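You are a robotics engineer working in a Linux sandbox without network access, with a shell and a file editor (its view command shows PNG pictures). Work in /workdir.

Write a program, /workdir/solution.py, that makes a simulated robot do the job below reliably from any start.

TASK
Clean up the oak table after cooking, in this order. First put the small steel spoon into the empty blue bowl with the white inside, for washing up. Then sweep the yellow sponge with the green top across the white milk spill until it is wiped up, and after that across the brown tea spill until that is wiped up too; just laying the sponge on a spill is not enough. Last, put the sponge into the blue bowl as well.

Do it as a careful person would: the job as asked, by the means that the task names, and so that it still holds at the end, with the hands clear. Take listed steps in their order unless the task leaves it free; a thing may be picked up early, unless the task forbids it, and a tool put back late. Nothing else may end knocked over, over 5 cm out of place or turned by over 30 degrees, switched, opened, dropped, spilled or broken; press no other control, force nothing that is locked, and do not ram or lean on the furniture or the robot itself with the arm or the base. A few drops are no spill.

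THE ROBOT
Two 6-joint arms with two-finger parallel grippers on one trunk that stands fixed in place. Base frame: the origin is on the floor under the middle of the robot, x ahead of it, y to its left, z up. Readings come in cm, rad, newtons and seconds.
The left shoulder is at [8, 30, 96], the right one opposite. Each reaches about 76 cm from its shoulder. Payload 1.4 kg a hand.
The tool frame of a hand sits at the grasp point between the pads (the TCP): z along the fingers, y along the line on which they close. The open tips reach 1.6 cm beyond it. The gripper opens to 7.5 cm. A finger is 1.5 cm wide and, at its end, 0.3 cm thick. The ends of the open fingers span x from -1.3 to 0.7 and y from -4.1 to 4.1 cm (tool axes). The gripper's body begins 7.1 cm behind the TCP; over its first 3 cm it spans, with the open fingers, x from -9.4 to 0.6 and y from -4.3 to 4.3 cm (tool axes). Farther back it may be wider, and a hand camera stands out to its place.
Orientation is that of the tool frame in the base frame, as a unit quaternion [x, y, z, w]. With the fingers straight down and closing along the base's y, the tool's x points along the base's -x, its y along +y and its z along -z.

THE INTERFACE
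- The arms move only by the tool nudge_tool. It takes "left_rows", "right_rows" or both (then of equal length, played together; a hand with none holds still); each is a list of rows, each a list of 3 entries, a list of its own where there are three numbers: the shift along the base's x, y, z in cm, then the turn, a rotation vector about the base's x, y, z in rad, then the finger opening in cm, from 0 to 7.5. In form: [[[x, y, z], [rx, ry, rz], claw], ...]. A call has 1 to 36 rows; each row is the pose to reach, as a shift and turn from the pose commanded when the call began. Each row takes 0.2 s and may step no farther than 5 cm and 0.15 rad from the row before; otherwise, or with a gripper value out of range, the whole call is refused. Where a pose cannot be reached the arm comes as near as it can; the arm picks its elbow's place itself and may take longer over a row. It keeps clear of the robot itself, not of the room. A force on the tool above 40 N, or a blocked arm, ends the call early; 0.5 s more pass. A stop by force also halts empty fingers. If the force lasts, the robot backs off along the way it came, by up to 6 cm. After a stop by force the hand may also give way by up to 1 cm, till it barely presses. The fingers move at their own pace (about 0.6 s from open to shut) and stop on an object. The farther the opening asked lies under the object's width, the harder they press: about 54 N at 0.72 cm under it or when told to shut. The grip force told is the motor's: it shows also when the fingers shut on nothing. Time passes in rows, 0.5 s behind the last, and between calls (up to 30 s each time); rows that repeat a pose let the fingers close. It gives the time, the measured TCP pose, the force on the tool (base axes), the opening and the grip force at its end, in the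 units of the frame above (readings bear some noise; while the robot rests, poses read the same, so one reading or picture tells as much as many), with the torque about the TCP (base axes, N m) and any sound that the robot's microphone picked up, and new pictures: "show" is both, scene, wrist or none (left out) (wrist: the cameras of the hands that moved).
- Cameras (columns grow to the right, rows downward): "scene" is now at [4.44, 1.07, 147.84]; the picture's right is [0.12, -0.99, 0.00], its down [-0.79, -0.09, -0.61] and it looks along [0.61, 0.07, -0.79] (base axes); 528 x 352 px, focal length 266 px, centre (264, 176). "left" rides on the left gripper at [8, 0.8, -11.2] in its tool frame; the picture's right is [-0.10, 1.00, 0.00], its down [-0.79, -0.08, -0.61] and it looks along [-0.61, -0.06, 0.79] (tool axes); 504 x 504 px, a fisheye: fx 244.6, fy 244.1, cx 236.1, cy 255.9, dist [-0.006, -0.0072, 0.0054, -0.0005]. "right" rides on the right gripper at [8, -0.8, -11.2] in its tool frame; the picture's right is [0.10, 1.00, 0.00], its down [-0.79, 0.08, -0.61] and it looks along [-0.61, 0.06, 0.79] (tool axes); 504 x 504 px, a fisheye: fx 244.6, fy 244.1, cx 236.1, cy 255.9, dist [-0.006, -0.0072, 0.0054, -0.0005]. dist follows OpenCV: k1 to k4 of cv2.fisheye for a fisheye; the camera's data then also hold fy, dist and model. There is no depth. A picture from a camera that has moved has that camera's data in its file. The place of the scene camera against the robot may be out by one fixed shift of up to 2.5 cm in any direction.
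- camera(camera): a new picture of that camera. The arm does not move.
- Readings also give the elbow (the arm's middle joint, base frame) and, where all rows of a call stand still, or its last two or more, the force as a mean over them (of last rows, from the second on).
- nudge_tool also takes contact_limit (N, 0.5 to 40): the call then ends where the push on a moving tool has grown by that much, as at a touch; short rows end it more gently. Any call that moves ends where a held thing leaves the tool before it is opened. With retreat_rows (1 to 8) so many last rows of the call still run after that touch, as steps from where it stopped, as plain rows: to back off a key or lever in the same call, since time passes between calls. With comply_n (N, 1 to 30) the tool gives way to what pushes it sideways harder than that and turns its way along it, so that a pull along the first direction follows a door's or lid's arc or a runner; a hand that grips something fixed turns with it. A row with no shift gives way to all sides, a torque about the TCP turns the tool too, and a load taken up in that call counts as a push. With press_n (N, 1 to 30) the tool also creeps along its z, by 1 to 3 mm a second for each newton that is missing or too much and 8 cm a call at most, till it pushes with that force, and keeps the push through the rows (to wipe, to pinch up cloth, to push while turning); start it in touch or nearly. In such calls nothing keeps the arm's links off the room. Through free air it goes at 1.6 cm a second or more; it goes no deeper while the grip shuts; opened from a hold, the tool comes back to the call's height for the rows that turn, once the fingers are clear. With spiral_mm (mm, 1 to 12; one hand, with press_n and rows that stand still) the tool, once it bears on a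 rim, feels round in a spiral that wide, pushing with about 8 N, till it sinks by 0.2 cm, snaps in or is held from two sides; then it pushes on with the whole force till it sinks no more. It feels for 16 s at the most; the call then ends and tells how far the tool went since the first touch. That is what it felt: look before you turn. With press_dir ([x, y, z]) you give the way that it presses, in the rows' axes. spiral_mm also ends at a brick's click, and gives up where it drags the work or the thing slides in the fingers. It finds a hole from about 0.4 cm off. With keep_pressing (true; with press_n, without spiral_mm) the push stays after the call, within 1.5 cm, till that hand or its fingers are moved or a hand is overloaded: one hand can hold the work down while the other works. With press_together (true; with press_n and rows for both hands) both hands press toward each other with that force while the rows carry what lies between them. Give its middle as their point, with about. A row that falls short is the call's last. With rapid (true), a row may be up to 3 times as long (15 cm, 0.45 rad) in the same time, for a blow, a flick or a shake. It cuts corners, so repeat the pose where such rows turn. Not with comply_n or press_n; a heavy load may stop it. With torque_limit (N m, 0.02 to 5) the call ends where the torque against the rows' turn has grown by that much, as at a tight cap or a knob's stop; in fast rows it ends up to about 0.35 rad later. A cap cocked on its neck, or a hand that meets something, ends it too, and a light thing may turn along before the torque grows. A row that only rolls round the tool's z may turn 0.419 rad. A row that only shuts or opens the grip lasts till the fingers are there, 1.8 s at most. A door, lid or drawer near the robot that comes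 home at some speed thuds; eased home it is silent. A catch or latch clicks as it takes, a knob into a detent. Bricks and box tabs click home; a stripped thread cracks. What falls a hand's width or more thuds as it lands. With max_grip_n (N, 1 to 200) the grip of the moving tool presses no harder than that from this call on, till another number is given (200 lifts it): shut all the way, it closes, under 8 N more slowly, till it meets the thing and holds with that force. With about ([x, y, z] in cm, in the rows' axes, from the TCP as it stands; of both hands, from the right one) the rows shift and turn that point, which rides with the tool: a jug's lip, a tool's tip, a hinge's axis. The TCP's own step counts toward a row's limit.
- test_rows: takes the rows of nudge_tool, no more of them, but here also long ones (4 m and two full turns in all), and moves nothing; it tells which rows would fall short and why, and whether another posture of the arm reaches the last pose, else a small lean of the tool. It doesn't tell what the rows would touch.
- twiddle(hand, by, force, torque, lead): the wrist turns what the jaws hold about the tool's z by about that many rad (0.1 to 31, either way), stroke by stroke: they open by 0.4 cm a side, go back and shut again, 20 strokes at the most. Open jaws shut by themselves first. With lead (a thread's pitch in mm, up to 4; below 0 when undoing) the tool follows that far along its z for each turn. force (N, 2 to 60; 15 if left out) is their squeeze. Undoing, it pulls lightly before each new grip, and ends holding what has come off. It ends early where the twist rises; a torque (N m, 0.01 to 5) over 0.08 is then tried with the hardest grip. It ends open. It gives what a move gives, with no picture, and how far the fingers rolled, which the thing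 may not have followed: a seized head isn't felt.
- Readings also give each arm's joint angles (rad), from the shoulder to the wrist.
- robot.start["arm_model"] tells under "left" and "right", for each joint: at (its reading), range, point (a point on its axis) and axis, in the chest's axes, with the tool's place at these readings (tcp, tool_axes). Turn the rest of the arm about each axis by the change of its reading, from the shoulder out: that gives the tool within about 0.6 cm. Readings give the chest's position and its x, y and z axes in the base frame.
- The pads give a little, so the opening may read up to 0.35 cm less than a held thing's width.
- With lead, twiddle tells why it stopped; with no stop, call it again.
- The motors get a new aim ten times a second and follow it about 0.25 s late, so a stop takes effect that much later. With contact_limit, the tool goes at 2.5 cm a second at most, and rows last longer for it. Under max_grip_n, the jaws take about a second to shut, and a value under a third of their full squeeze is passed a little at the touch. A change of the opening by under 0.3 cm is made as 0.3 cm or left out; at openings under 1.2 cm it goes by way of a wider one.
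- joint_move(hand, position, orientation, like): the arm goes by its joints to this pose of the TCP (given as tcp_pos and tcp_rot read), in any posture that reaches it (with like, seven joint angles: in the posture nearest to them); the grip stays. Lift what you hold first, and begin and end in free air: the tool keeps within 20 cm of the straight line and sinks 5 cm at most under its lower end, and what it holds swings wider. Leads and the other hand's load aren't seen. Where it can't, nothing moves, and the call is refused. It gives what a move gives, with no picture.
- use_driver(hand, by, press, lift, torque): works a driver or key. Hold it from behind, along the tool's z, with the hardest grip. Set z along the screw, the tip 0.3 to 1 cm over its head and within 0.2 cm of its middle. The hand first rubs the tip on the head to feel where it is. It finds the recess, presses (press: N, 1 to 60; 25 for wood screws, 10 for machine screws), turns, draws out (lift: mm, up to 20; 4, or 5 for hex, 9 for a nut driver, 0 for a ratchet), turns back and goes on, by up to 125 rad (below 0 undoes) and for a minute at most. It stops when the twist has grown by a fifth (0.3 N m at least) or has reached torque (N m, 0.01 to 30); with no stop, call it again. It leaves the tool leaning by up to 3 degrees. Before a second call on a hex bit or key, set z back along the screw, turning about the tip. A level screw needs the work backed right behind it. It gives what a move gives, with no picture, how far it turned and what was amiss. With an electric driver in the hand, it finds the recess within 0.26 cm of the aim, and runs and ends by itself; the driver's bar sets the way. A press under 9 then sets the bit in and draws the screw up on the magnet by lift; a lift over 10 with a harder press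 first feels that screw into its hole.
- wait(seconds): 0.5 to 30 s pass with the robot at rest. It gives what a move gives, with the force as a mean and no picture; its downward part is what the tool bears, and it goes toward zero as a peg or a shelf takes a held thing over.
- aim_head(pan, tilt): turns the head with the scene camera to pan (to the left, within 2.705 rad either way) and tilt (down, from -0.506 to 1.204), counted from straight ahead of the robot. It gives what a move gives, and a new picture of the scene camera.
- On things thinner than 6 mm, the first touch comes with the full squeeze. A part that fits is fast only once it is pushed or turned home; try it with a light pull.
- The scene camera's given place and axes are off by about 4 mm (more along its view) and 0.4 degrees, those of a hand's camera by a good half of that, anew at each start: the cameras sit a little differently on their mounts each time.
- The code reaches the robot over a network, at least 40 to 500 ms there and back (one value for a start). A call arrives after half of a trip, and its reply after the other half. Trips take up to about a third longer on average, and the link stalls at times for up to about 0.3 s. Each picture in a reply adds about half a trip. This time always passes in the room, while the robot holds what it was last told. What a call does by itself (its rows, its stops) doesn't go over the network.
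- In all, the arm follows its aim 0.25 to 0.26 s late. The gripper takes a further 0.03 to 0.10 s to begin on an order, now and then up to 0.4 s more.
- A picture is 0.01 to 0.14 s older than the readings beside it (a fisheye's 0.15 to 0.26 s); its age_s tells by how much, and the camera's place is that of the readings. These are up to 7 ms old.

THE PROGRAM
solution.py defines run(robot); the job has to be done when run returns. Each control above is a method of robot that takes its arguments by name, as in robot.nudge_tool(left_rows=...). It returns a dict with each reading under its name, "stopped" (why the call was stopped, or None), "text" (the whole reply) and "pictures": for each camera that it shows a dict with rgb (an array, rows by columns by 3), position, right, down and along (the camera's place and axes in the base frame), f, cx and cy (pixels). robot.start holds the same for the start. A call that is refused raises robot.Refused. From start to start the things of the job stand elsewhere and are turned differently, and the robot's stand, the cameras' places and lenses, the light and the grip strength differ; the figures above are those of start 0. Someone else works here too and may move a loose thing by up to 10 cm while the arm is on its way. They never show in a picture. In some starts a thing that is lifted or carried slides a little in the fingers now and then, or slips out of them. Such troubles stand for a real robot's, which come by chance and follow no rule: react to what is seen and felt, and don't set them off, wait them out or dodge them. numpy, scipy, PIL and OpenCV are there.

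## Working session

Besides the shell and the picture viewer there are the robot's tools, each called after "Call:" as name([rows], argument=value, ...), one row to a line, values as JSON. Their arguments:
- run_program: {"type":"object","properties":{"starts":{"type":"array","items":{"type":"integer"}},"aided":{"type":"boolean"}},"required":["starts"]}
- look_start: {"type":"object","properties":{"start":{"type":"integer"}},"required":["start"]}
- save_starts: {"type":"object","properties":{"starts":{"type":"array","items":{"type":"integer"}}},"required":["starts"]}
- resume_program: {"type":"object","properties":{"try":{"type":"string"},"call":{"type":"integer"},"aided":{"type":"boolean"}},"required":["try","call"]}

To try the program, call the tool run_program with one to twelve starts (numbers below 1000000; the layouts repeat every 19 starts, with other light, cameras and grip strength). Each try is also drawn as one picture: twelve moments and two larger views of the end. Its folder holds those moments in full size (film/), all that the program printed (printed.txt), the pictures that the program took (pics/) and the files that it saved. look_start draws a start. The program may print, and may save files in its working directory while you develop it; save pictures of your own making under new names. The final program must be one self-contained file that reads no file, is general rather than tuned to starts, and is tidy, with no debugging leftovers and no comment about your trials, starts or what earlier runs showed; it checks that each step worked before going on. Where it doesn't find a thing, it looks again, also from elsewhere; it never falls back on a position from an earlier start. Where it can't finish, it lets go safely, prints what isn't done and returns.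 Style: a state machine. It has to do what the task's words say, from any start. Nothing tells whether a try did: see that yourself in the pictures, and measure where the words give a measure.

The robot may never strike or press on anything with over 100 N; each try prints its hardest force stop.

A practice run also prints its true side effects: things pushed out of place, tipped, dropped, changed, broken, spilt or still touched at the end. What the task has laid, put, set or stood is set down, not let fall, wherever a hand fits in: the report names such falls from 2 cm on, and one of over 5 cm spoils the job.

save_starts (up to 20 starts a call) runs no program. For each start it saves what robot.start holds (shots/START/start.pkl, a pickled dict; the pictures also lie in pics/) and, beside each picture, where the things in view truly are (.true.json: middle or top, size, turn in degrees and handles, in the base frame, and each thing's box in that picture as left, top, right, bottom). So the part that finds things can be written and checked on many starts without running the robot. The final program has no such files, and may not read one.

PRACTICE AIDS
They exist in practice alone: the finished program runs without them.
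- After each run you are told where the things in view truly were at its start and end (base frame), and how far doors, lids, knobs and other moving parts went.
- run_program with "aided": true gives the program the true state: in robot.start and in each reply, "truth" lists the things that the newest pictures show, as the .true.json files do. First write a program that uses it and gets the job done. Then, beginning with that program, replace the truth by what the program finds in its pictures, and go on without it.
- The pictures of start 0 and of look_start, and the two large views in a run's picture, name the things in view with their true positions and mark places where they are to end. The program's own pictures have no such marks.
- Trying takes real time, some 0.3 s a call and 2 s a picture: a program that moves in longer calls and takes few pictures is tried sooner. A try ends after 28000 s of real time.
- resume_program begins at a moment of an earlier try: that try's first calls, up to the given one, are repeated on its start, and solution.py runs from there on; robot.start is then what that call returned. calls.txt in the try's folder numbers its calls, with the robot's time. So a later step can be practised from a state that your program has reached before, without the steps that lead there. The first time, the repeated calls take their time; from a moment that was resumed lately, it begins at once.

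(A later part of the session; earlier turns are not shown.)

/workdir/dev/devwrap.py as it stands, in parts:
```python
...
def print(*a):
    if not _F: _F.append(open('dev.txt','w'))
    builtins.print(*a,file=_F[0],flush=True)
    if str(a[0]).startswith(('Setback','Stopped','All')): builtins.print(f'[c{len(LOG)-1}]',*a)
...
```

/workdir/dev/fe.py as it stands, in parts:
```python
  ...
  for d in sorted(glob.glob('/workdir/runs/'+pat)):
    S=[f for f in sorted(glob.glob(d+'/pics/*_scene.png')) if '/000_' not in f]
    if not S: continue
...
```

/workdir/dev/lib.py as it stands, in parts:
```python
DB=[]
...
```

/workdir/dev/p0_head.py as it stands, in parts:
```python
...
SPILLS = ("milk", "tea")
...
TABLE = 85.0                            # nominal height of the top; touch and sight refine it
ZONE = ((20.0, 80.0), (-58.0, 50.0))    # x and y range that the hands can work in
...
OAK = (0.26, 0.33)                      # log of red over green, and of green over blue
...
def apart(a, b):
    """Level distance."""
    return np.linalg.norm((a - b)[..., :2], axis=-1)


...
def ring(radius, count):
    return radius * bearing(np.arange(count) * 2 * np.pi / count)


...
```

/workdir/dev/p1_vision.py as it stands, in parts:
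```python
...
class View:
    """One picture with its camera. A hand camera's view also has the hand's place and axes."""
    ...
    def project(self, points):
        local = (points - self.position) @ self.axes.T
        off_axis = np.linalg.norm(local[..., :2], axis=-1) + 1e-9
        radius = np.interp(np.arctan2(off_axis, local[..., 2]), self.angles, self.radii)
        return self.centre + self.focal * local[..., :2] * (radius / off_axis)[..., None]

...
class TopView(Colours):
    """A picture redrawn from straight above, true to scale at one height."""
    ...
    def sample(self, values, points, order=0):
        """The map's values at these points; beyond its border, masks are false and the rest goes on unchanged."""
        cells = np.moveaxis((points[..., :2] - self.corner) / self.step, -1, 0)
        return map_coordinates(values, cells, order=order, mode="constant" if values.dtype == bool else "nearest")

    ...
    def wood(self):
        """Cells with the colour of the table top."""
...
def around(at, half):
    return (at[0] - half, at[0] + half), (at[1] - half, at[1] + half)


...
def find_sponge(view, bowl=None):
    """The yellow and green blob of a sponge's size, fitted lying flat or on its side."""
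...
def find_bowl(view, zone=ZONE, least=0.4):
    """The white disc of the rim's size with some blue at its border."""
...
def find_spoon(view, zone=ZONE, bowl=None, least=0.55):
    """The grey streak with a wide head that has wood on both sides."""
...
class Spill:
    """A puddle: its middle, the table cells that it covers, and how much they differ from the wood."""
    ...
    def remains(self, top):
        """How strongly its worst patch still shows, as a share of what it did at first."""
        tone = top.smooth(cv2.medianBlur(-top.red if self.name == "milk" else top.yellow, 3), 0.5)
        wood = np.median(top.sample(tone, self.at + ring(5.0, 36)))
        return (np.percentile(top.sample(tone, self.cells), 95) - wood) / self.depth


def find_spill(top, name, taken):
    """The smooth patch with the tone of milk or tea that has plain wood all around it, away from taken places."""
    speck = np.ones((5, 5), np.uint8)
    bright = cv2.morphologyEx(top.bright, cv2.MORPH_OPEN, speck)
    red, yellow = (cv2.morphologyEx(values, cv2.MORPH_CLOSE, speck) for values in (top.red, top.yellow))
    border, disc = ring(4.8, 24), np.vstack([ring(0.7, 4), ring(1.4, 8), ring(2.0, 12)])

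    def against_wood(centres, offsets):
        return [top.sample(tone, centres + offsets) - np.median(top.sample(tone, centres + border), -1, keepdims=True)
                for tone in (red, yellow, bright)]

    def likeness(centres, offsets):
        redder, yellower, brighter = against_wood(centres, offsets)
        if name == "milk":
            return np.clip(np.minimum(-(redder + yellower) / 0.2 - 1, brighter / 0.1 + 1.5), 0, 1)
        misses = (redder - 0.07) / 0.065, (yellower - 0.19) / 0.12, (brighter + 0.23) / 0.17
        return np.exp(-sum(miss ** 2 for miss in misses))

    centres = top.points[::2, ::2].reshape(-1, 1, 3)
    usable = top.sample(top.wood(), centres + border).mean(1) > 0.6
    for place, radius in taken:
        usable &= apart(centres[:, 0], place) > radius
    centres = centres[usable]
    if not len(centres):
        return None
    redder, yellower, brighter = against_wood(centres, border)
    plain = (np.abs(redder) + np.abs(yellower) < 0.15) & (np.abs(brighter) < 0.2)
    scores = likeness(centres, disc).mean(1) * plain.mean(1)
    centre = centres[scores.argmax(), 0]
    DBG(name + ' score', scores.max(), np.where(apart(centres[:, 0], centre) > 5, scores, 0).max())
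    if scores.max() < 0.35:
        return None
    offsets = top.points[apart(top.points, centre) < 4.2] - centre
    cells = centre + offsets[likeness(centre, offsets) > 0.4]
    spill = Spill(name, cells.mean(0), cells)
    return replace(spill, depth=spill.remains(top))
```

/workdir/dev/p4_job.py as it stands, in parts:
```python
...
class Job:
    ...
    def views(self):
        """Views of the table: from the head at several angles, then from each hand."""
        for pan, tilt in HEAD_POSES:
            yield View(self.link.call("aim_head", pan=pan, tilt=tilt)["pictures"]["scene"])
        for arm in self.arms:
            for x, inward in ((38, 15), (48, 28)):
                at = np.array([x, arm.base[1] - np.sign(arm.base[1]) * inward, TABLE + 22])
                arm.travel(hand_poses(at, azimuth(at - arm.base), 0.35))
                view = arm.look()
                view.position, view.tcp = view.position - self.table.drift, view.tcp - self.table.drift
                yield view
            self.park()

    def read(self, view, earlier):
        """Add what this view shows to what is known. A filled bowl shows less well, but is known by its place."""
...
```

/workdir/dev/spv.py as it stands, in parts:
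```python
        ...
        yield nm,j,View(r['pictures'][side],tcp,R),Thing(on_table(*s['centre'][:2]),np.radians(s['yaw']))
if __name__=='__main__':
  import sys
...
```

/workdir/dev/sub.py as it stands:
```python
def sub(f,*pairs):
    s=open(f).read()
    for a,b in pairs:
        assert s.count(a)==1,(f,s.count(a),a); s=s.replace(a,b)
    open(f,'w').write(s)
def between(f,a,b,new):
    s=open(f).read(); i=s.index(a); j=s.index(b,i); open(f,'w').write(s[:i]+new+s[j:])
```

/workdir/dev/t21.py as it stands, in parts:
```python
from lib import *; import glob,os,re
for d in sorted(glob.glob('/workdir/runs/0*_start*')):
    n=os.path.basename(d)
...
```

View /tmp/a.png

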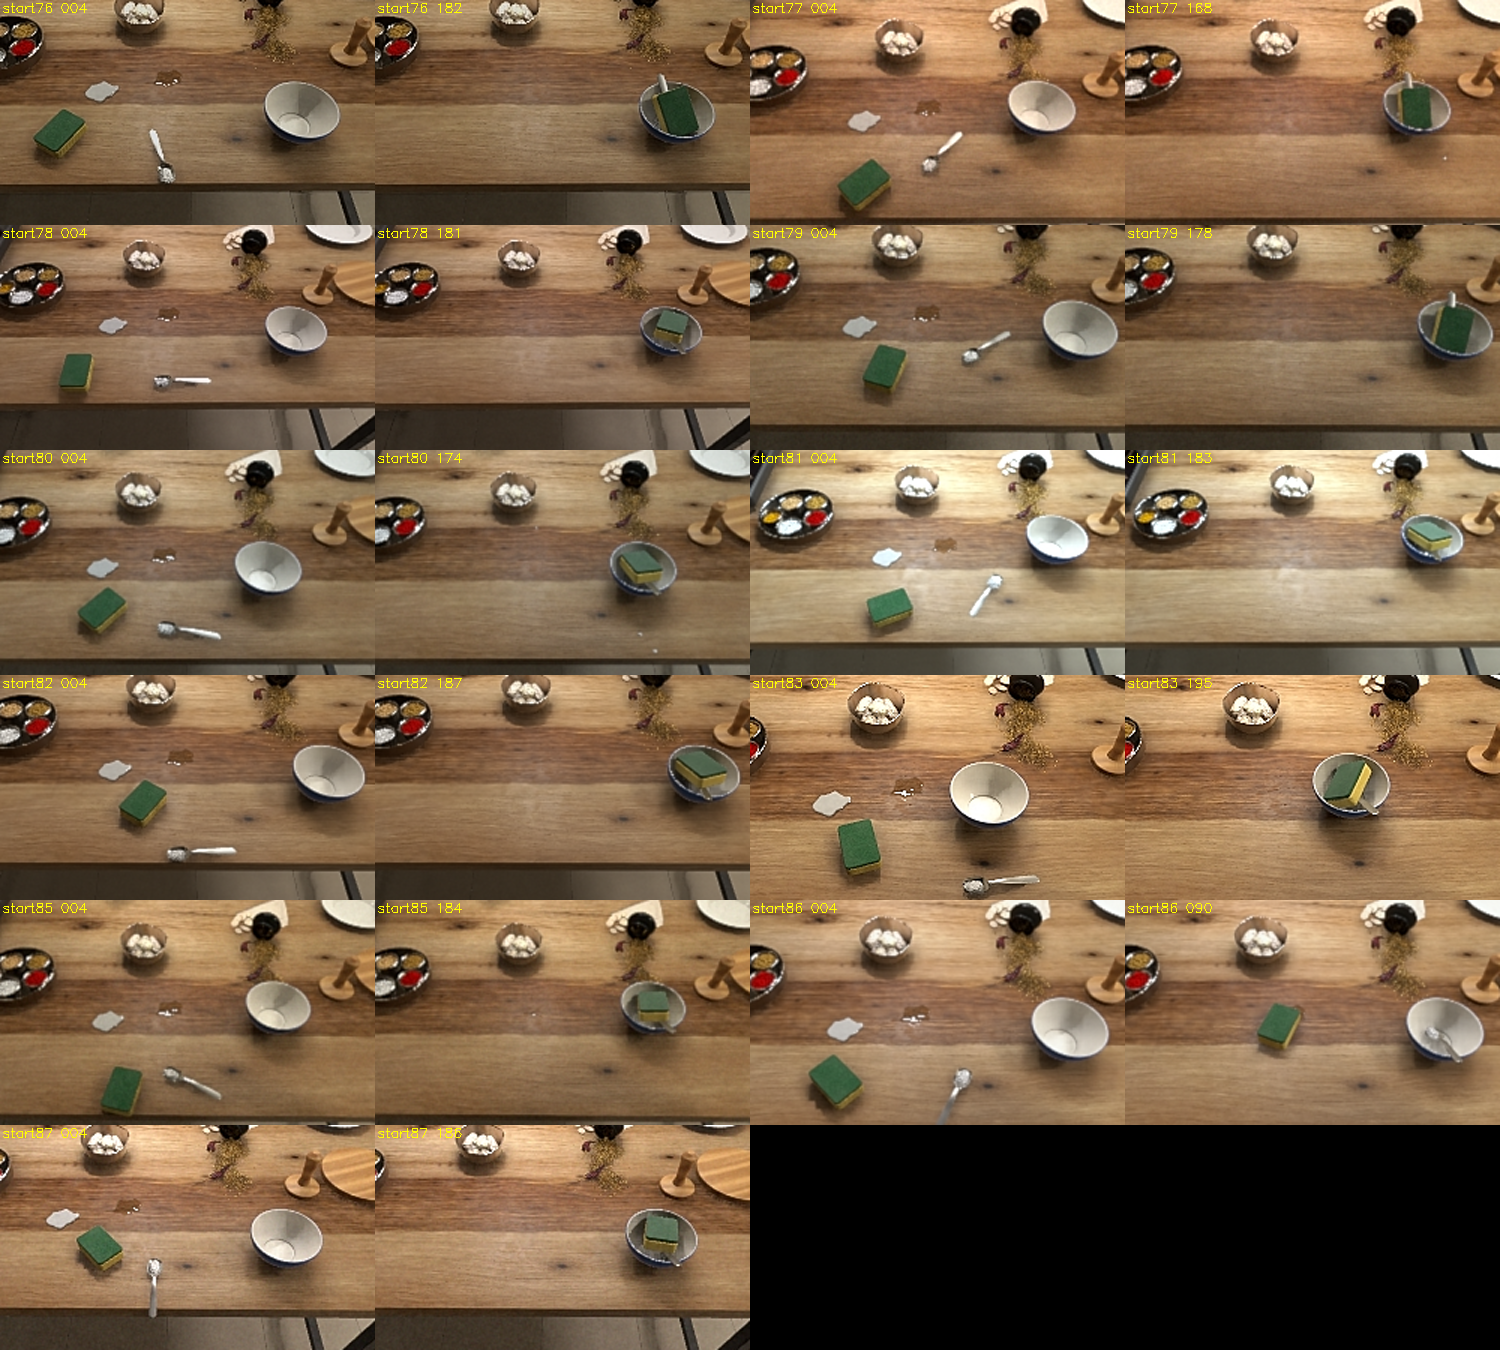

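```bash
cd /workdir/dev; cat lib.py; ls ../shots | wc -l; cat > t34.py <<'E'
from lib import *
import json,cv2
def load(f):
    p=json.load(open(f[:-4]+'.json')); p['rgb']=cv2.imread(f)[...,::-1].copy(); return p
import lib
v=View(load('/workdir/runs/026_start86/pics/004_scene.png'))
b=find_bowl(v).thing; s=find_sponge(v).thing; o=find_spoon(v,ZONE,b).thing
top=TopView(v,TABLE); taken=[(b.at,10),(s.at,6),(o.at,6)]
for n in SPILLS: print(n,find_spill(top,n,taken).at)
E
python3 t34.py
```

```text
DB=[]
def DBG(*a): DB.append(a)
exec(''.join(open('/workdir/dev/'+f).read() for f in('p0_head.py','p1_vision.py','p2_arm.py','p3_plan.py','p4_job.py')))
np.set_printoptions(suppress=True,precision=2,linewidth=200)
def syaw(g):
    k=np.array(g['corners'])[:,:2]; e=max([k[1]-k[0],k[2]-k[1]],key=np.linalg.norm); return np.arctan2(e[1],e[0])
def hview(r,side): return View(r['pictures'][side],np.array(r[side+'_tcp_pos']),Rotation.from_quat(r[side+'_tcp_rot']).as_matrix())
def getlog(n):
    import pickle; return pickle.load(open(f'/workdir/runs/{n}/log.pkl','rb'))
18
milk [51.15 16.96 85.  ]
tea [ 77.34 -28.03  85.  ]
```

```bash
cd /workdir/dev; cat > t35.py <<'E'
# dataset of first survey pictures with consensus spill places
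from lib import *
import json,cv2,glob,pickle,os
def load(f):
    p=json.load(open(f[:-4]+'.json')); p['rgb']=cv2.imread(f)[...,::-1].copy(); return p
def items():
    seen=set()
    for d in sorted(glob.glob('/workdir/runs/0*'),reverse=True):
        n=int(d.split('start')[-1])
        if n in seen or not os.path.exists(d+'/calls.txt'): continue
        c=open(d+'/calls.txt').read().split('\n')[:4]
        if not any('aim_head' in l for l in c[:3]): continue
        S=[f for f in sorted(glob.glob(d+'/pics/*_scene.png')) if '/000_' not in f]
        if not S or int(S[0].split('/')[-1][:3])>5: continue
        seen.add(n); yield n,S[0]
    for d in sorted(glob.glob('/workdir/shots/*')):
        yield int(d.split('/')[-1]),d+'/pics/000_scene.png'
if __name__=='__main__':
    from multiprocessing import Pool
    def one(a):
        n,f=a
        try:
            v=View(load(f)); b=find_bowl(v); s=find_sponge(v); o=b and find_spoon(v,ZONE,b.thing)
            taken=[(x.thing.at,r) for x,r in((b,10),(s,6),(o,6)) if x]
            top=TopView(v,TABLE); DB.clear()
            sp=[find_spill(top,k,taken) for k in SPILLS]
            return dict(n=n,f=f,taken=taken,found=[bool(b),bool(s),bool(o)],sp=[x and x.at for x in sp],sc=[d[1:] for d in DB])
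        except Exception as e: print(n,f,repr(e))
    old={r['f']:r for r in pickle.load(open('spills.pkl','rb'))} if os.path.exists('spills.pkl') else {}
    todo=[a for a in items() if a[1] not in old]
    with Pool(os.cpu_count()) as p: R=[r for r in p.map(one,todo) if r]+list(old.values())
    pickle.dump(R,open('spills.pkl','wb')); print(len(R))
E
nproc; ls ../shots/1 ../shots/1/pics; time OMP_NUM_THREADS=1 python3 t35.py
```

```text
2
../shots/1:
pics
start.pkl

../shots/1/pics:
000_left.json
000_left.png
000_left.true.json
000_right.json
000_right.png
000_right.true.json
000_scene.json
000_scene.png
000_scene.true.json
69
real	1m41.109s
user	3m9.455s
sys	0m1.986s
```

Call:
save_starts(starts=[1900,1901,1902,1903,1904,1905,1906,1907,1909,1910,1911,1912,1913,1914,1915,1916,1917,1918,1919,1920])

```text
shots/1900: start.pkl, pics/000_scene.true.json, pics/000_right.true.json, pics/000_left.true.json
shots/1901: start.pkl, pics/000_scene.true.json, pics/000_right.true.json, pics/000_left.true.json
shots/1902: start.pkl, pics/000_scene.true.json, pics/000_right.true.json, pics/000_left.true.json
shots/1903: start.pkl, pics/000_scene.true.json, pics/000_right.true.json, pics/000_left.true.json
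shots/1904: start.pkl, pics/000_scene.true.json, pics/000_right.true.json, pics/000_left.true.json
shots/1905: start.pkl, pics/000_scene.true.json, pics/000_right.true.json, pics/000_left.true.json
shots/1906: start.pkl, pics/000_scene.true.json, pics/000_right.true.json, pics/000_left.true.json
shots/1907: start.pkl, pics/000_scene.true.json, pics/000_right.true.json, pics/000_left.true.json
shots/1909: start.pkl, pics/000_scene.true.json, pics/000_right.true.json, pics/000_left.true.json
shots/1910: start.pkl, pics/000_scene.true.json, pics/000_right.true.json, pics/000_left.true.json
shots/1911: start.pkl, pics/000_scene.true.json, pics/000_right.true.json, pics/000_left.true.json
shots/1912: start.pkl, pics/000_scene.true.json, pics/000_right.true.json, pics/000_left.true.json
shots/1913: start.pkl, pics/000_scene.true.json, pics/000_right.true.json, pics/000_left.true.json
shots/1914: start.pkl, pics/000_scene.true.json, pics/000_right.true.json, pics/000_left.true.json
shots/1915: start.pkl, pics/000_scene.true.json, pics/000_right.true.json, pics/000_left.true.json
shots/1916: start.pkl, pics/000_scene.true.json, pics/000_right.true.json, pics/000_left.true.json
shots/1917: start.pkl, pics/000_scene.true.json, pics/000_right.true.json, pics/000_left.true.json
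shots/1918: start.pkl, pics/000_scene.true.json, pics/000_right.true.json, pics/000_left.true.json
shots/1919: start.pkl, pics/000_scene.true.json, pics/000_right.true.json, pics/000_left.true.json
shots/1920: start.pkl, pics/000_scene.true.json, pics/000_right.true.json, pics/000_left.true.json
```

Call:
save_starts(starts=[1921,1922,1923,1924,1925,1926,1928,1929,1930,1931,1932,1933,1934,1935,1936,1937,1938,1939,1940,1941])

```text
shots/1921: start.pkl, pics/000_scene.true.json, pics/000_right.true.json, pics/000_left.true.json
shots/1922: start.pkl, pics/000_scene.true.json, pics/000_right.true.json, pics/000_left.true.json
shots/1923: start.pkl, pics/000_scene.true.json, pics/000_right.true.json, pics/000_left.true.json
shots/1924: start.pkl, pics/000_scene.true.json, pics/000_right.true.json, pics/000_left.true.json
shots/1925: start.pkl, pics/000_scene.true.json, pics/000_right.true.json, pics/000_left.true.json
shots/1926: start.pkl, pics/000_scene.true.json, pics/000_right.true.json, pics/000_left.true.json
shots/1928: start.pkl, pics/000_scene.true.json, pics/000_right.true.json, pics/000_left.true.json
shots/1929: start.pkl, pics/000_scene.true.json, pics/000_right.true.json, pics/000_left.true.json
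shots/1930: start.pkl, pics/000_scene.true.json, pics/000_right.true.json, pics/000_left.true.json
shots/1931: start.pkl, pics/000_scene.true.json, pics/000_right.true.json, pics/000_left.true.json
shots/1932: start.pkl, pics/000_scene.true.json, pics/000_right.true.json, pics/000_left.true.json
shots/1933: start.pkl, pics/000_scene.true.json, pics/000_right.true.json, pics/000_left.true.json
shots/1934: start.pkl, pics/000_scene.true.json, pics/000_right.true.json, pics/000_left.true.json
shots/1935: start.pkl, pics/000_scene.true.json, pics/000_right.true.json, pics/000_left.true.json
shots/1936: start.pkl, pics/000_scene.true.json, pics/000_right.true.json, pics/000_left.true.json
shots/1937: start.pkl, pics/000_scene.true.json, pics/000_right.true.json, pics/000_left.true.json
shots/1938: start.pkl, pics/000_scene.true.json, pics/000_right.true.json, pics/000_left.true.json
shots/1939: start.pkl, pics/000_scene.true.json, pics/000_right.true.json, pics/000_left.true.json
shots/1940: start.pkl, pics/000_scene.true.json, pics/000_right.true.json, pics/000_left.true.json
shots/1941: start.pkl, pics/000_scene.true.json, pics/000_right.true.json, pics/000_left.true.json
```

Call:
save_starts(starts=[1942,1943,1944,1945,1947,1948,1949,1950,1951,1952,1953,1954,1955,1956,1957,1958,1959,1960,1961,1962])

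```text
shots/1942: start.pkl, pics/000_scene.true.json, pics/000_right.true.json, pics/000_left.true.json
shots/1943: start.pkl, pics/000_scene.true.json, pics/000_right.true.json, pics/000_left.true.json
shots/1944: start.pkl, pics/000_scene.true.json, pics/000_right.true.json, pics/000_left.true.json
shots/1945: start.pkl, pics/000_scene.true.json, pics/000_right.true.json, pics/000_left.true.json
shots/1947: start.pkl, pics/000_scene.true.json, pics/000_right.true.json, pics/000_left.true.json
shots/1948: start.pkl, pics/000_scene.true.json, pics/000_right.true.json, pics/000_left.true.json
shots/1949: start.pkl, pics/000_scene.true.json, pics/000_right.true.json, pics/000_left.true.json
shots/1950: start.pkl, pics/000_scene.true.json, pics/000_right.true.json, pics/000_left.true.json
shots/1951: start.pkl, pics/000_scene.true.json, pics/000_right.true.json, pics/000_left.true.json
shots/1952: start.pkl, pics/000_scene.true.json, pics/000_right.true.json, pics/000_left.true.json
shots/1953: start.pkl, pics/000_scene.true.json, pics/000_right.true.json, pics/000_left.true.json
shots/1954: start.pkl, pics/000_scene.true.json, pics/000_right.true.json, pics/000_left.true.json
shots/1955: start.pkl, pics/000_scene.true.json, pics/000_right.true.json, pics/000_left.true.json
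shots/1956: start.pkl, pics/000_scene.true.json, pics/000_right.true.json, pics/000_left.true.json
shots/1957: start.pkl, pics/000_scene.true.json, pics/000_right.true.json, pics/000_left.true.json
shots/1958: start.pkl, pics/000_scene.true.json, pics/000_right.true.json, pics/000_left.true.json
shots/1959: start.pkl, pics/000_scene.true.json, pics/000_right.true.json, pics/000_left.true.json
shots/1960: start.pkl, pics/000_scene.true.json, pics/000_right.true.json, pics/000_left.true.json
shots/1961: start.pkl, pics/000_scene.true.json, pics/000_right.true.json, pics/000_left.true.json
shots/1962: start.pkl, pics/000_scene.true.json, pics/000_right.true.json, pics/000_left.true.json
```

Call:
save_starts(starts=[1963,1964,1966,1967,1968,1969,1970,1971,1972,1973,1974,1975,1976,1977,1978,1979,1980,1981,1982,1983])

```text
shots/1963: start.pkl, pics/000_scene.true.json, pics/000_right.true.json, pics/000_left.true.json
shots/1964: start.pkl, pics/000_scene.true.json, pics/000_right.true.json, pics/000_left.true.json
shots/1966: start.pkl, pics/000_scene.true.json, pics/000_right.true.json, pics/000_left.true.json
shots/1967: start.pkl, pics/000_scene.true.json, pics/000_right.true.json, pics/000_left.true.json
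shots/1968: start.pkl, pics/000_scene.true.json, pics/000_right.true.json, pics/000_left.true.json
shots/1969: start.pkl, pics/000_scene.true.json, pics/000_right.true.json, pics/000_left.true.json
shots/1970: start.pkl, pics/000_scene.true.json, pics/000_right.true.json, pics/000_left.true.json
shots/1971: start.pkl, pics/000_scene.true.json, pics/000_right.true.json, pics/000_left.true.json
shots/1972: start.pkl, pics/000_scene.true.json, pics/000_right.true.json, pics/000_left.true.json
shots/1973: start.pkl, pics/000_scene.true.json, pics/000_right.true.json, pics/000_left.true.json
shots/1974: start.pkl, pics/000_scene.true.json, pics/000_right.true.json, pics/000_left.true.json
shots/1975: start.pkl, pics/000_scene.true.json, pics/000_right.true.json, pics/000_left.true.json
shots/1976: start.pkl, pics/000_scene.true.json, pics/000_right.true.json, pics/000_left.true.json
shots/1977: start.pkl, pics/000_scene.true.json, pics/000_right.true.json, pics/000_left.true.json
shots/1978: start.pkl, pics/000_scene.true.json, pics/000_right.true.json, pics/000_left.true.json
shots/1979: start.pkl, pics/000_scene.true.json, pics/000_right.true.json, pics/000_left.true.json
shots/1980: start.pkl, pics/000_scene.true.json, pics/000_right.true.json, pics/000_left.true.json
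shots/1981: start.pkl, pics/000_scene.true.json, pics/000_right.true.json, pics/000_left.true.json
shots/1982: start.pkl, pics/000_scene.true.json, pics/000_right.true.json, pics/000_left.true.json
shots/1983: start.pkl, pics/000_scene.true.json, pics/000_right.true.json, pics/000_left.true.json
```

```bash
cd /workdir/dev; time OMP_NUM_THREADS=1 python3 t35.py; cat > t36.py <<'E'
import pickle,numpy as np
R=pickle.load(open('spills.pkl','rb')); L={}
for r in R: L.setdefault(r['n']%19,[]).append(r)
G={}
for l,rs in sorted(L.items()):
    G[l]=[np.median([r['sp'][k] for r in rs if r['sp'][k] is not None],0) for k in (0,1)]
    print(l,len(rs),G[l][0][:2].round(0),G[l][1][:2].round(0),end=' | ')
    for r in rs:
        bad=[k for k in (0,1) if r['sp'][k] is None or np.linalg.norm(r['sp'][k]-G[l][k])>4.5]
        if bad or not all(r['found']): print('\n   BAD',r['n'],'shot'*('shots' in r['f']),bad,r['found'],[None if s is None else s[:2].round(0) for s in r['sp']],np.round(r['sc'],2).tolist(),end='')
    print()
pickle.dump(G,open('gt.pkl','wb'))
for k in (0,1):
    s=np.array([r['sc'][k] for r in R if len(r['sc'])==2]); print(np.percentile(s[:,0],[0,2,10,50]).round(2),np.percentile(s[:,1],[50,90,98,100]).round(2))
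E
python3 t36.py
```

```text
149
0 10 [62. 17.] [67.  2.] | 
1 10 [53. 13.] [58. -3.] | 
2 10 [62. 17.] [67.  1.] | 
   BAD 1921 shot [] [False, True, False] [array([64., 18.]), array([69.,  2.])] [[1.0, 0.42], [0.67, 0.32]]
3 10 [57. 13.] [62. -3.] | 
4 10 [57. 18.] [62.  2.] | 
5 10 [58.  9.] [63. -8.] | 
6 10 [62. 13.] [67. -4.] | 
   BAD 1944 shot [] [False, True, False] [array([64., 12.]), array([69., -4.])] [[1.0, 0.24], [0.73, 0.17]]
   BAD 1963 shot [] [False, True, False] [array([62., 12.]), array([67., -4.])] [[1.0, 0.22], [0.74, 0.24]]
   BAD 1982 shot [] [False, True, False] [array([64., 13.]), array([69., -2.])] [[1.0, 0.24], [0.69, 0.2]]
   BAD 6 shot [] [False, True, False] [array([62., 15.]), array([67., -0.])] [[1.0, 0.19], [0.69, 0.19]]
7 10 [53. 18.] [58.  1.] | 
   BAD 1945 shot [1] [True, True, True] [array([51., 19.]), array([ 78., -26.])] [[1.0, 0.27], [0.46, 0.43]]
9 8 [53. 17.] [58.  2.] | 
10 8 [52. 18.] [58.  0.] | 
   BAD 1929 shot [1] [True, True, True] [array([50., 19.]), array([ 74., -24.])] [[1.0, 0.3], [0.37, 0.35]]
   BAD 86  [1] [True, True, True] [array([51., 17.]), array([ 77., -28.])] [[1.0, 0.32], [0.53, 0.45]]
11 8 [63. 28.] [67. 12.] | 
12 7 [53.  8.] [57. -8.] | 
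13 6 [57. 17.] [62.  1.] | 
14 6 [52. 12.] [57. -4.] | 
15 7 [57. 14.] [61. -3.] | 
16 6 [62. 19.] [66.  3.] | 
   BAD 1935 shot [] [False, True, False] [array([61., 18.]), array([66.,  2.])] [[1.0, 0.37], [0.5, 0.18]]
17 7 [63. 14.] [68. -2.] | 
18 6 [57.  9.] [62. -8.] | 
[0.88 0.92 1.   1.  ] [0.29 0.35 0.4  0.43]
[0.37 0.46 0.54 0.68] [0.25 0.37 0.44 0.54]
real	1m58.190s
user	3m44.946s
sys	0m2.026s
```

```bash
cd /workdir/dev; cat > t37.py <<'E'
from t35 import *
R=pickle.load(open('spills.pkl','rb')); G=pickle.load(open('gt.pkl','rb'))
R.sort(key=lambda r:r['sc'][1][0]-r['sc'][1][1])
ims=[]
for r in R[:11]+R[70:71]:
    v=View(load(r['f'])); g=G[r['n']%19][1]
    top=TopView(v,TABLE,((g[0]-10,g[0]+25),(g[1]-36,g[1]+24)),0.125)
    u,w=np.moveaxis(v.project(top.points).astype(np.float32),-1,0)
    im=cv2.remap(v.rgb,u,w,cv2.INTER_CUBIC).clip(0,255).astype(np.uint8)[::-1,::-1].copy()
    cv2.putText(im,f"{r['n']} {np.round(r['sc'][1],2)}",(2,12),0,0.45,(255,255,0)); ims.append(im)
cv2.imwrite('/tmp/a.png',np.vstack([np.hstack(ims[k:k+3]) for k in range(0,12,3)])[...,::-1])
E
python3 t37.py
```

```text
(no output)
```

View /tmp/a.png

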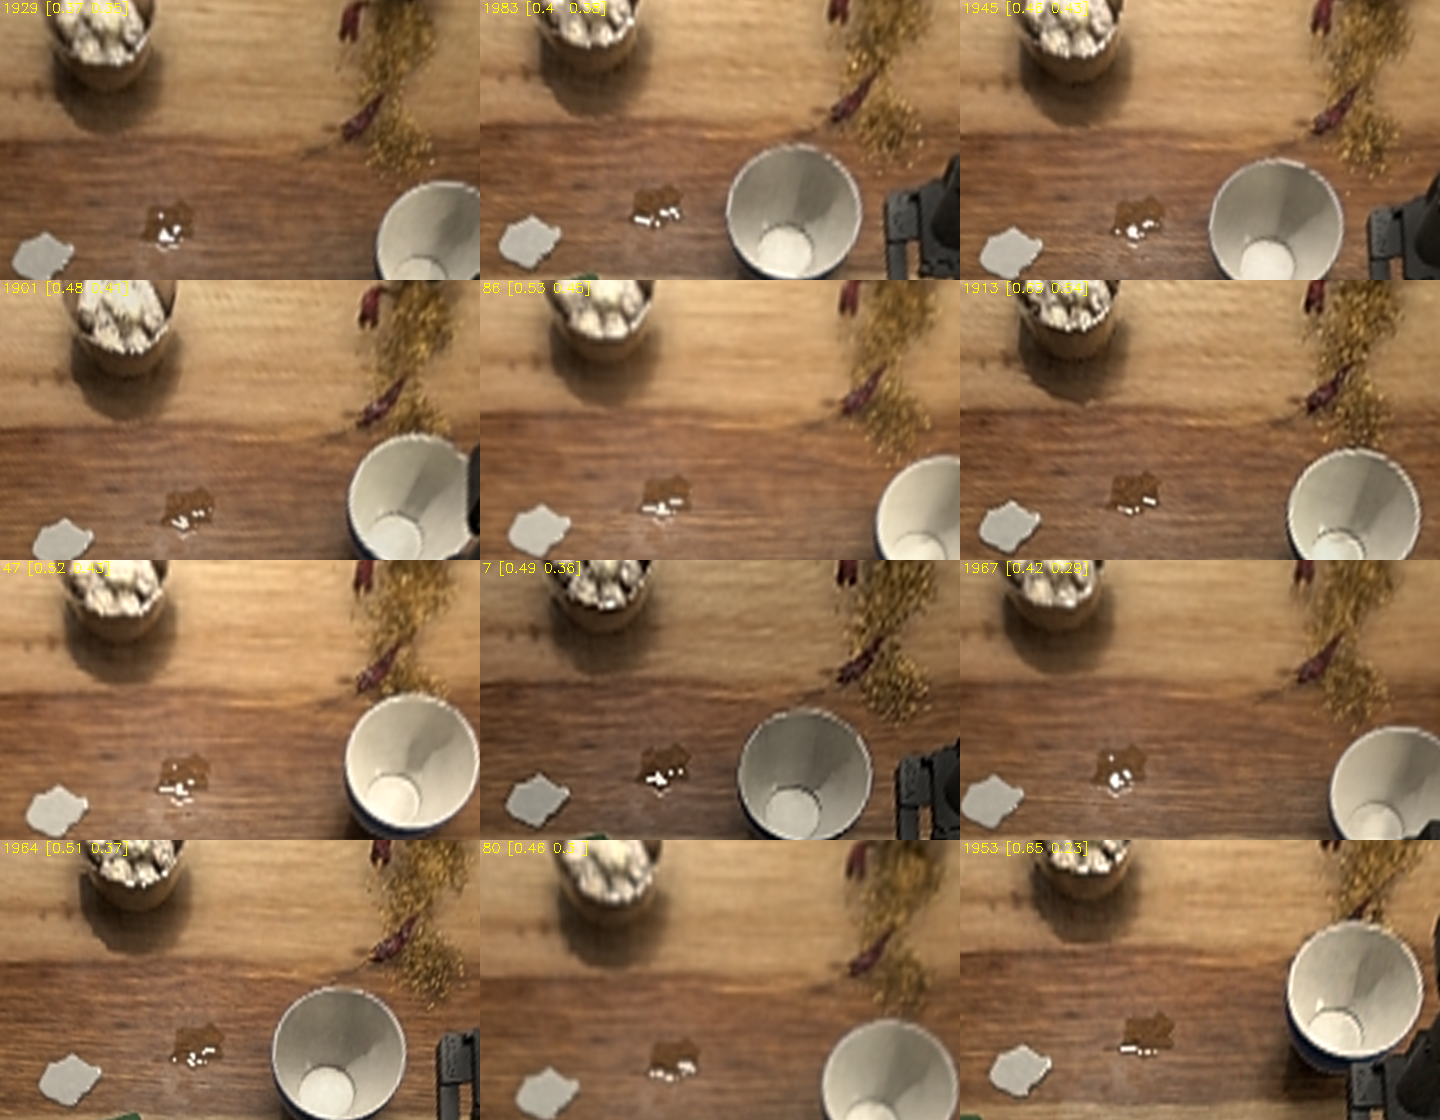

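```bash
cd /workdir/dev; cat > t38.py <<'E'
from t35 import *
R=pickle.load(open('spills.pkl','rb')); G=pickle.load(open('gt.pkl','rb'))
D=[]
for r in R:
    v=View(load(r['f'])); top=TopView(v,TABLE); g=G[r['n']%19]
    tea=r['sp'][1] if apart(r['sp'][1],g[1])<4.5 else r['sp'][0]+g[1]-g[0]
    D.append(dict(n=r['n'],top=top,taken=r['taken'],milk=r['sp'][0],tea=tea))
pickle.dump(D,open('/tmp/tops.pkl','wb'))
rows=[]
for d in D:
    top=d['top']; out=[]
    for c in (d['tea'],d['tea']+[19,-29.5,0],d['tea']+[9,-28,0]):
        m=(apart(top.points,c)<2.2); b=top.sample(top.bright,c+ring(4.8,24)); m&=top.bright<np.median(b)+0.1
        rg=[np.median(top.sample(t,c+ring(4.8,24))) for t in (top.red,top.yellow,top.bright)]
        out.append([np.median(top.red[m]),np.median(top.yellow[m]),np.median(top.red[m])-rg[0],np.median(top.yellow[m])-rg[1],np.median(top.bright[m])-rg[2],m.sum()/243] if m.any() else [np.nan]*6)
    rows.append(out)
rows=np.array(rows)
for k,n in enumerate(('tea','spice far','spice near')): print(n); print(np.nanpercentile(rows[:,k],[0,5,50,95,100],axis=0))
E
python3 t38.py
```

```text
tea
[[ 0.32  0.37  0.02  0.09 -0.29  0.91]
 [ 0.34  0.4   0.04  0.13 -0.28  0.96]
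 [ 0.38  0.49  0.07  0.19 -0.25  1.  ]
 [ 0.42  0.53  0.09  0.21 -0.21  1.02]
 [ 0.45  0.56  0.1   0.22 -0.19  1.03]]
spice far
[[ 0.26  0.41 -0.01 -0.01 -0.22  0.02]
 [ 0.27  0.44  0.    0.01 -0.16  0.07]
 [ 0.29  0.58  0.01  0.09 -0.07  0.73]
 [ 0.31  0.62  0.02  0.15  0.02  0.97]
 [ 0.31  0.66  0.03  0.16  0.03  1.  ]]
spice near
[[ 0.08  0.17 -0.11 -0.05 -0.34  0.05]
 [ 0.1   0.18 -0.06  0.01 -0.26  0.14]
 [ 0.32  0.6  -0.04  0.15 -0.15  1.  ]
 [ 0.35  0.63  0.04  0.3  -0.02  1.02]
 [ 0.36  0.66  0.06  0.32  0.06  1.03]]
```

```bash
cd /workdir/dev; cat > t39.py <<'E'
from t35 import *
from multiprocessing import Pool
D=pickle.load(open('/tmp/tops.pkl','rb'))
border, disc = ring(4.8, 24), np.vstack([ring(0.7, 4), ring(1.4, 8), ring(2.0, 12)])
def ev(d):
    top=d['top']; c=top.points[::2,::2].reshape(-1,1,3)
    u=top.sample(top.wood(),c+border).mean(1)>0.6
    for p,r in d['taken']: u&=apart(c[:,0],p)>r
    c=c[u]; sp=np.ones((5,5),np.uint8)
    raw=(top.red,top.yellow,top.bright)
    mor=(cv2.morphologyEx(top.red,cv2.MORPH_CLOSE,sp),cv2.morphologyEx(top.yellow,cv2.MORPH_CLOSE,sp),cv2.morphologyEx(top.bright,cv2.MORPH_OPEN,sp))
    out={}
    for nm,T in(('raw',raw),('mor',mor)):
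        B=[top.sample(t,c+border) for t in T]; M=[np.median(b,-1,keepdims=True) for b in B]
        A=[top.sample(t,c+disc) for t in T]; r,y,b=[a-m for a,m in zip(A,M)]; rb,yb,bb=[a-m for a,m in zip(B,M)]
        plain=((np.abs(rb)+np.abs(yb)<0.15)&(np.abs(bb)<0.2)).mean(1)
        like=np.exp(-((r-.07)/.065)**2-((y-.19)/.12)**2-((b+.23)/.17)**2)
        ringlike=np.exp(-((rb-.07)/.065)**2-((yb-.19)/.12)**2-((bb+.23)/.17)**2).mean(1)
        ab=np.clip((A[0]-0.27)/0.07,0,1)
        glint=np.clip(np.minimum(b/0.15,-(r+y)/0.15),0,1)
        out[nm]=like.mean(1)*plain
        out[nm+' abs']=(like*ab).mean(1)*plain
        out[nm+' glint']=(like*ab).sum(1)/np.maximum((1-glint).sum(1),12)*plain
        out[nm+' glint p2']=(like*ab).sum(1)/np.maximum((1-glint).sum(1),12)*plain**2
        out[nm+' glint ring']=((like*ab).sum(1)/np.maximum((1-glint).sum(1),12)-ringlike)*plain
    near=apart(c[:,0],d['tea'])<5
    return {k:(s[near].max(),s[~near].max(),apart(c[s.argmax(),0],d['tea']),*(c[~near][s[~near].argmax(),0]-d['tea'])[:2]) for k,s in out.items()}
with Pool(2) as p: E=p.map(ev,D)
for k in E[0]:
    a=np.array([e[k] for e in E]); w=(a[:,0]/a[:,1]).argmin()
    print(f'{k:16}','true',np.percentile(a[:,0],[0,5,50]),'rival',np.percentile(a[:,1],[50,95,100]),'ratio',np.sort(a[:,0]/a[:,1])[:3],'worst',D[w]['n'],a[w,3:],'off',a[:,2].max().round(1))
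E
OMP_NUM_THREADS=1 python3 t39.py
```

```text
raw              true [0.37 0.48 0.66] rival [0.25 0.4  0.51] ratio [0.84 0.92 0.98] worst 86 [ 22.13 -28.22] off 36.3
raw abs          true [0.35 0.47 0.66] rival [0.22 0.28 0.32] ratio [1.47 1.5  1.53] worst 1929 [ 17.55 -25.81] off 1.0
raw glint        true [0.4  0.5  0.67] rival [0.24 0.32 0.37] ratio [1.59 1.64 1.64] worst 85 [ -9.57 -44.42] off 1.9
raw glint p2     true [0.4  0.5  0.67] rival [0.2  0.29 0.37] ratio [1.72 1.73 1.82] worst 74 [ -8.1  -44.17] off 1.9
raw glint ring   true [0.38 0.48 0.65] rival [0.19 0.26 0.33] ratio [1.7  1.73 1.89] worst 1983 [  0.42 -49.44] off 1.9
mor              true [0.35 0.49 0.68] rival [0.25 0.42 0.54] ratio [0.84 0.92 0.95] worst 86 [ 21.13 -27.72] off 35.9
mor abs          true [0.33 0.48 0.68] rival [0.22 0.31 0.38] ratio [1.32 1.35 1.38] worst 1945 [ 22.07 -28.34] off 1.2
mor glint        true [0.35 0.49 0.68] rival [0.23 0.32 0.38] ratio [1.36 1.39 1.43] worst 1945 [ 22.07 -28.34] off 1.3
mor glint p2     true [0.35 0.49 0.68] rival [0.19 0.25 0.36] ratio [1.65 1.87 1.89] worst 1945 [ 22.07 -28.34] off 1.3
mor glint ring   true [0.33 0.47 0.67] rival [0.2  0.26 0.33] ratio [1.6  1.61 1.72] worst 1945 [  0.57 -48.84] off 1.2
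```

```bash
cd /workdir/dev; python3 - <<'E'
s=open('t39.py').read()
i=s.index("        out[nm]=");j=s.index("    near=")
s=s[:i]+'''        n=np.maximum((1-glint).sum(1),12)
        for sr,sy,sb in((.065,.12,.17),(.05,.09,.12),(.065,.08,.17),(.065,.12,.1),(.04,.12,.17)):
            L=lambda r,y,b:np.exp(-((r-.07)/sr)**2-((y-.19)/sy)**2-((b+.24)/sb)**2)
            out[f'{nm} {sr} {sy} {sb}']=(L(r,y,b)*ab).sum(1)/n*plain**2
        for sa in (.08,.11):
            out[f'{nm} gauss abs {sa}']=(like*np.exp(-((A[0]-.39)/sa)**2)).sum(1)/n*plain**2
        out[f'{nm} p3']=(like*ab).sum(1)/n*plain**3
        tight=((np.abs(rb)+np.abs(yb)<0.11)&(np.abs(bb)<0.16)).mean(1)
        out[f'{nm} tight']=(like*ab).sum(1)/n*tight**2
'''+s[j:]
s=s.replace("for nm,T in(('raw',raw),('mor',mor)):","for nm,T in(('raw',raw),):").replace('{k:16}','{k:22}')
open('t40.py','w').write(s)
E
OMP_NUM_THREADS=1 python3 t40.py
```

```text
raw 0.065 0.12 0.17    true [0.4  0.49 0.67] rival [0.19 0.27 0.36] ratio [1.8  1.85 1.91] worst 85 [ -9.57 -44.42] off 1.9
raw 0.05 0.09 0.12     true [0.31 0.42 0.57] rival [0.1  0.17 0.22] ratio [1.78 2.6  2.68] worst 1929 [-3.45  4.19] off 1.9
raw 0.065 0.08 0.17    true [0.32 0.44 0.6 ] rival [0.11 0.19 0.24] ratio [1.84 2.31 2.32] worst 1929 [-3.45  4.19] off 1.9
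raw 0.065 0.12 0.1     true [0.35 0.45 0.62] rival [0.14 0.22 0.28] ratio [1.96 2.15 2.34] worst 1929 [-3.45  4.19] off 1.9
raw 0.04 0.12 0.17     true [0.34 0.44 0.6 ] rival [0.16 0.24 0.31] ratio [1.85 1.89 1.95] worst 1929 [-3.45  4.19] off 1.9
raw gauss abs 0.08     true [0.32 0.43 0.62] rival [0.17 0.27 0.34] ratio [1.51 1.61 1.8 ] worst 74 [ -8.1  -44.17] off 1.9
raw gauss abs 0.11     true [0.36 0.47 0.64] rival [0.19 0.27 0.34] ratio [1.59 1.68 1.89] worst 74 [ -8.1  -44.17] off 1.9
raw p3                 true [0.4  0.5  0.67] rival [0.18 0.27 0.37] ratio [1.79 1.82 1.86] worst 74 [ -8.1  -44.17] off 1.9
raw tight              true [0.33 0.44 0.62] rival [0.13 0.22 0.25] ratio [2.07 2.08 2.18] worst 83 [ -7.68 -45.99] off 2.6
```

```bash
cd /workdir/dev; cat > e.py <<'E'
exec(open('sub.py').read())
s=open('p1_vision.py').read(); i=s.index('def find_spill(')
open('p1_vision.py','w').write(s[:i]+'''def find_spill(top, name, taken):
    """The patch with the tone of milk or tea that has plain wood all around it, away from taken places."""
    border, disc = ring(4.8, 24), np.vstack([ring(0.7, 4), ring(1.4, 8), ring(2.0, 12)])

    def against_wood(centres, offsets):
        return [top.sample(tone, centres + offsets) - np.median(top.sample(tone, centres + border), -1, keepdims=True)
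                for tone in (top.red, top.yellow, top.bright)]

    def likeness(centres, offsets):
        """How much points look like the liquid, and how much like a glint that hides its colour."""
        redder, yellower, brighter = against_wood(centres, offsets)
        if name == "milk":
            return np.clip(np.minimum(-(redder + yellower) / 0.2 - 1, brighter / 0.1 + 1.5), 0, 1), 0 * brighter
        misses = (redder - 0.07) / 0.055, (yellower - 0.19) / 0.095, (brighter + 0.24) / 0.12
        brown = np.clip((top.sample(top.red, centres + offsets) - OAK[0]) / 0.08, 0, 1)
        glint = np.clip(np.minimum(brighter, -redder - yellower) / 0.15, 0, 1)
        return brown * np.exp(-sum(miss ** 2 for miss in misses)), glint

    centres = top.points[::2, ::2].reshape(-1, 1, 3)
    usable = top.sample(top.wood(), centres + border).mean(1) > 0.6
    for place, radius in taken:
        usable &= apart(centres[:, 0], place) > radius
    centres = centres[usable]
    if not len(centres):
        return None
    redder, yellower, brighter = against_wood(centres, border)
    plain = (np.abs(redder) + np.abs(yellower) < 0.15) & (np.abs(brighter) < 0.2)
    liquid, glint = likeness(centres, disc)
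    scores = liquid.mean(1) / np.maximum(1 - glint.mean(1), 0.5) * plain.mean(1) ** 2
    centre = centres[scores.argmax(), 0]
    DBG(name + ' score', scores.max(), np.where(apart(centres[:, 0], centre) > 5, scores, 0).max())
    if scores.max() < (0.6 if name == "milk" else 0.26):
        return None
    offsets = top.points[apart(top.points, centre) < 4.2] - centre
    cells = centre + offsets[np.maximum(*likeness(centre, offsets)) > 0.3]
    spill = Spill(name, cells.mean(0), cells)
    return replace(spill, depth=spill.remains(top))
''')
E
cp p1_vision.py /tmp/p1_old.py; python3 e.py; cat > t41.py <<'E'
from t35 import *
from multiprocessing import Pool
D=pickle.load(open('/tmp/tops.pkl','rb'))
def ev(d):
    DB.clear(); sp=[find_spill(d['top'],k,d['taken']) for k in SPILLS]
    if not all(sp): print('miss',d['n'],DB); return [np.nan]*14
    return [*DB[0][1:],*DB[1][1:],*(sp[0].at-d['milk'])[:2],*(sp[1].at-d['tea'])[:2],*(sp[1].at-sp[0].at)[:2],len(sp[0].cells)/16,len(sp[1].cells)/16,sp[0].depth,sp[1].depth]
with Pool(2) as p: E=np.array(p.map(ev,D))
print('milk rival tea rival | dmilk | dtea | tea-milk | areas | depths'); print(np.nanpercentile(E,[0,5,50,95,100],axis=0))
E
OMP_NUM_THREADS=1 python3 t41.py
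```

```text
milk rival tea rival | dmilk | dtea | tea-milk | areas | depths
[[  0.82   0.11   0.32   0.07  -0.05  -0.12  -2.04  -0.46   3.18 -16.51  32.69  14.06   0.21   0.15]
 [  0.99   0.13   0.43   0.07  -0.01  -0.07  -1.27  -0.3    3.77 -16.38  33.34  17.09   0.24   0.18]
 [  1.     0.23   0.59   0.12   0.02  -0.02  -0.45   0.02   4.25 -16.01  35.38  20.5    0.27   0.22]
 [  1.     0.36   0.71   0.18   0.05   0.08  -0.07   0.39   4.59 -15.66  38.16  23.41   0.29   0.24]
 [  1.     0.43   0.76   0.24   0.06   0.15   0.03   1.52   4.75 -15.54  40.56  25.38   0.31   0.25]]
```

```bash
cd /workdir/dev; cat > t42.py <<'E'
from t35 import *
import sys
for d in sorted(x for p in sys.argv[1:] for x in glob.glob('/workdir/runs/'+p)):
    S=[f for f in sorted(glob.glob(d+'/pics/*_scene.png')) if '/000_' not in f]
    if not S: continue
    v=View(load(S[0])); b=find_bowl(v).thing; s=find_sponge(v).thing; o=find_spoon(v,ZONE,b).thing
    top=TopView(v,TABLE); sp=[find_spill(top,k,[(b.at,10),(s.at,6),(o.at,6)]) for k in SPILLS]; out=[]
    for f in S[1:]:
        v=View(load(f)); top=TopView(v,TABLE); bb=find_bowl(v,around(b.at,16))
        out.append(f"{f.split('/')[-1][:3]}:{sp[0].remains(top):.2f}/{sp[1].remains(top):.2f}"+(f' b{apart(bb.thing.at,b.at):.1f}' if bb and apart(bb.thing.at,b.at)>1 else ''))
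    print(d.split('_')[-1],*out)
E
python3 t42.py '026*'
```

```text
start76 044:1.01/0.91 098:0.09/0.75 150:0.08/0.01 182:0.06/0.07
start77 035:0.97/0.78 087:0.08/0.84 137:2.19/0.10 168:0.08/0.08
start78 038:1.02/1.01 092:0.07/0.86 148:0.07/0.07 181:0.08/0.08
start79 038:1.02/1.03 094:0.04/0.81 149:2.47/0.09 178:0.04/0.05
start80 036:1.00/0.99 090:0.06/1.10 144:0.06/0.08 174:0.05/0.07
start81 037:1.01/1.02 038:0.98/1.04 039:0.95/1.05 097:0.08/0.66 098:0.08/0.66 099:0.10/0.66 151:2.70/0.10 152:2.76/0.09 153:2.66/0.11 183:0.08/0.11
start82 040:0.99/1.02 098:0.06/0.83 156:0.08/0.12 187:0.07/0.08
start83 018:1.01/1.08 055:1.01/0.80 b3.2 112:0.07/0.95 b3.2 165:0.03/0.03 b3.2 195:0.07/0.00 b3.1
start85 025:1.01/1.00 057:0.99/1.00 108:0.03/1.22 156:0.08/0.14 184:0.05/0.13
start86 036:1.00/1.01 090:0.09/1.06
start87 041:1.02/0.98 099:0.06/0.76 156:0.05/0.08 186:0.09/0.03
```

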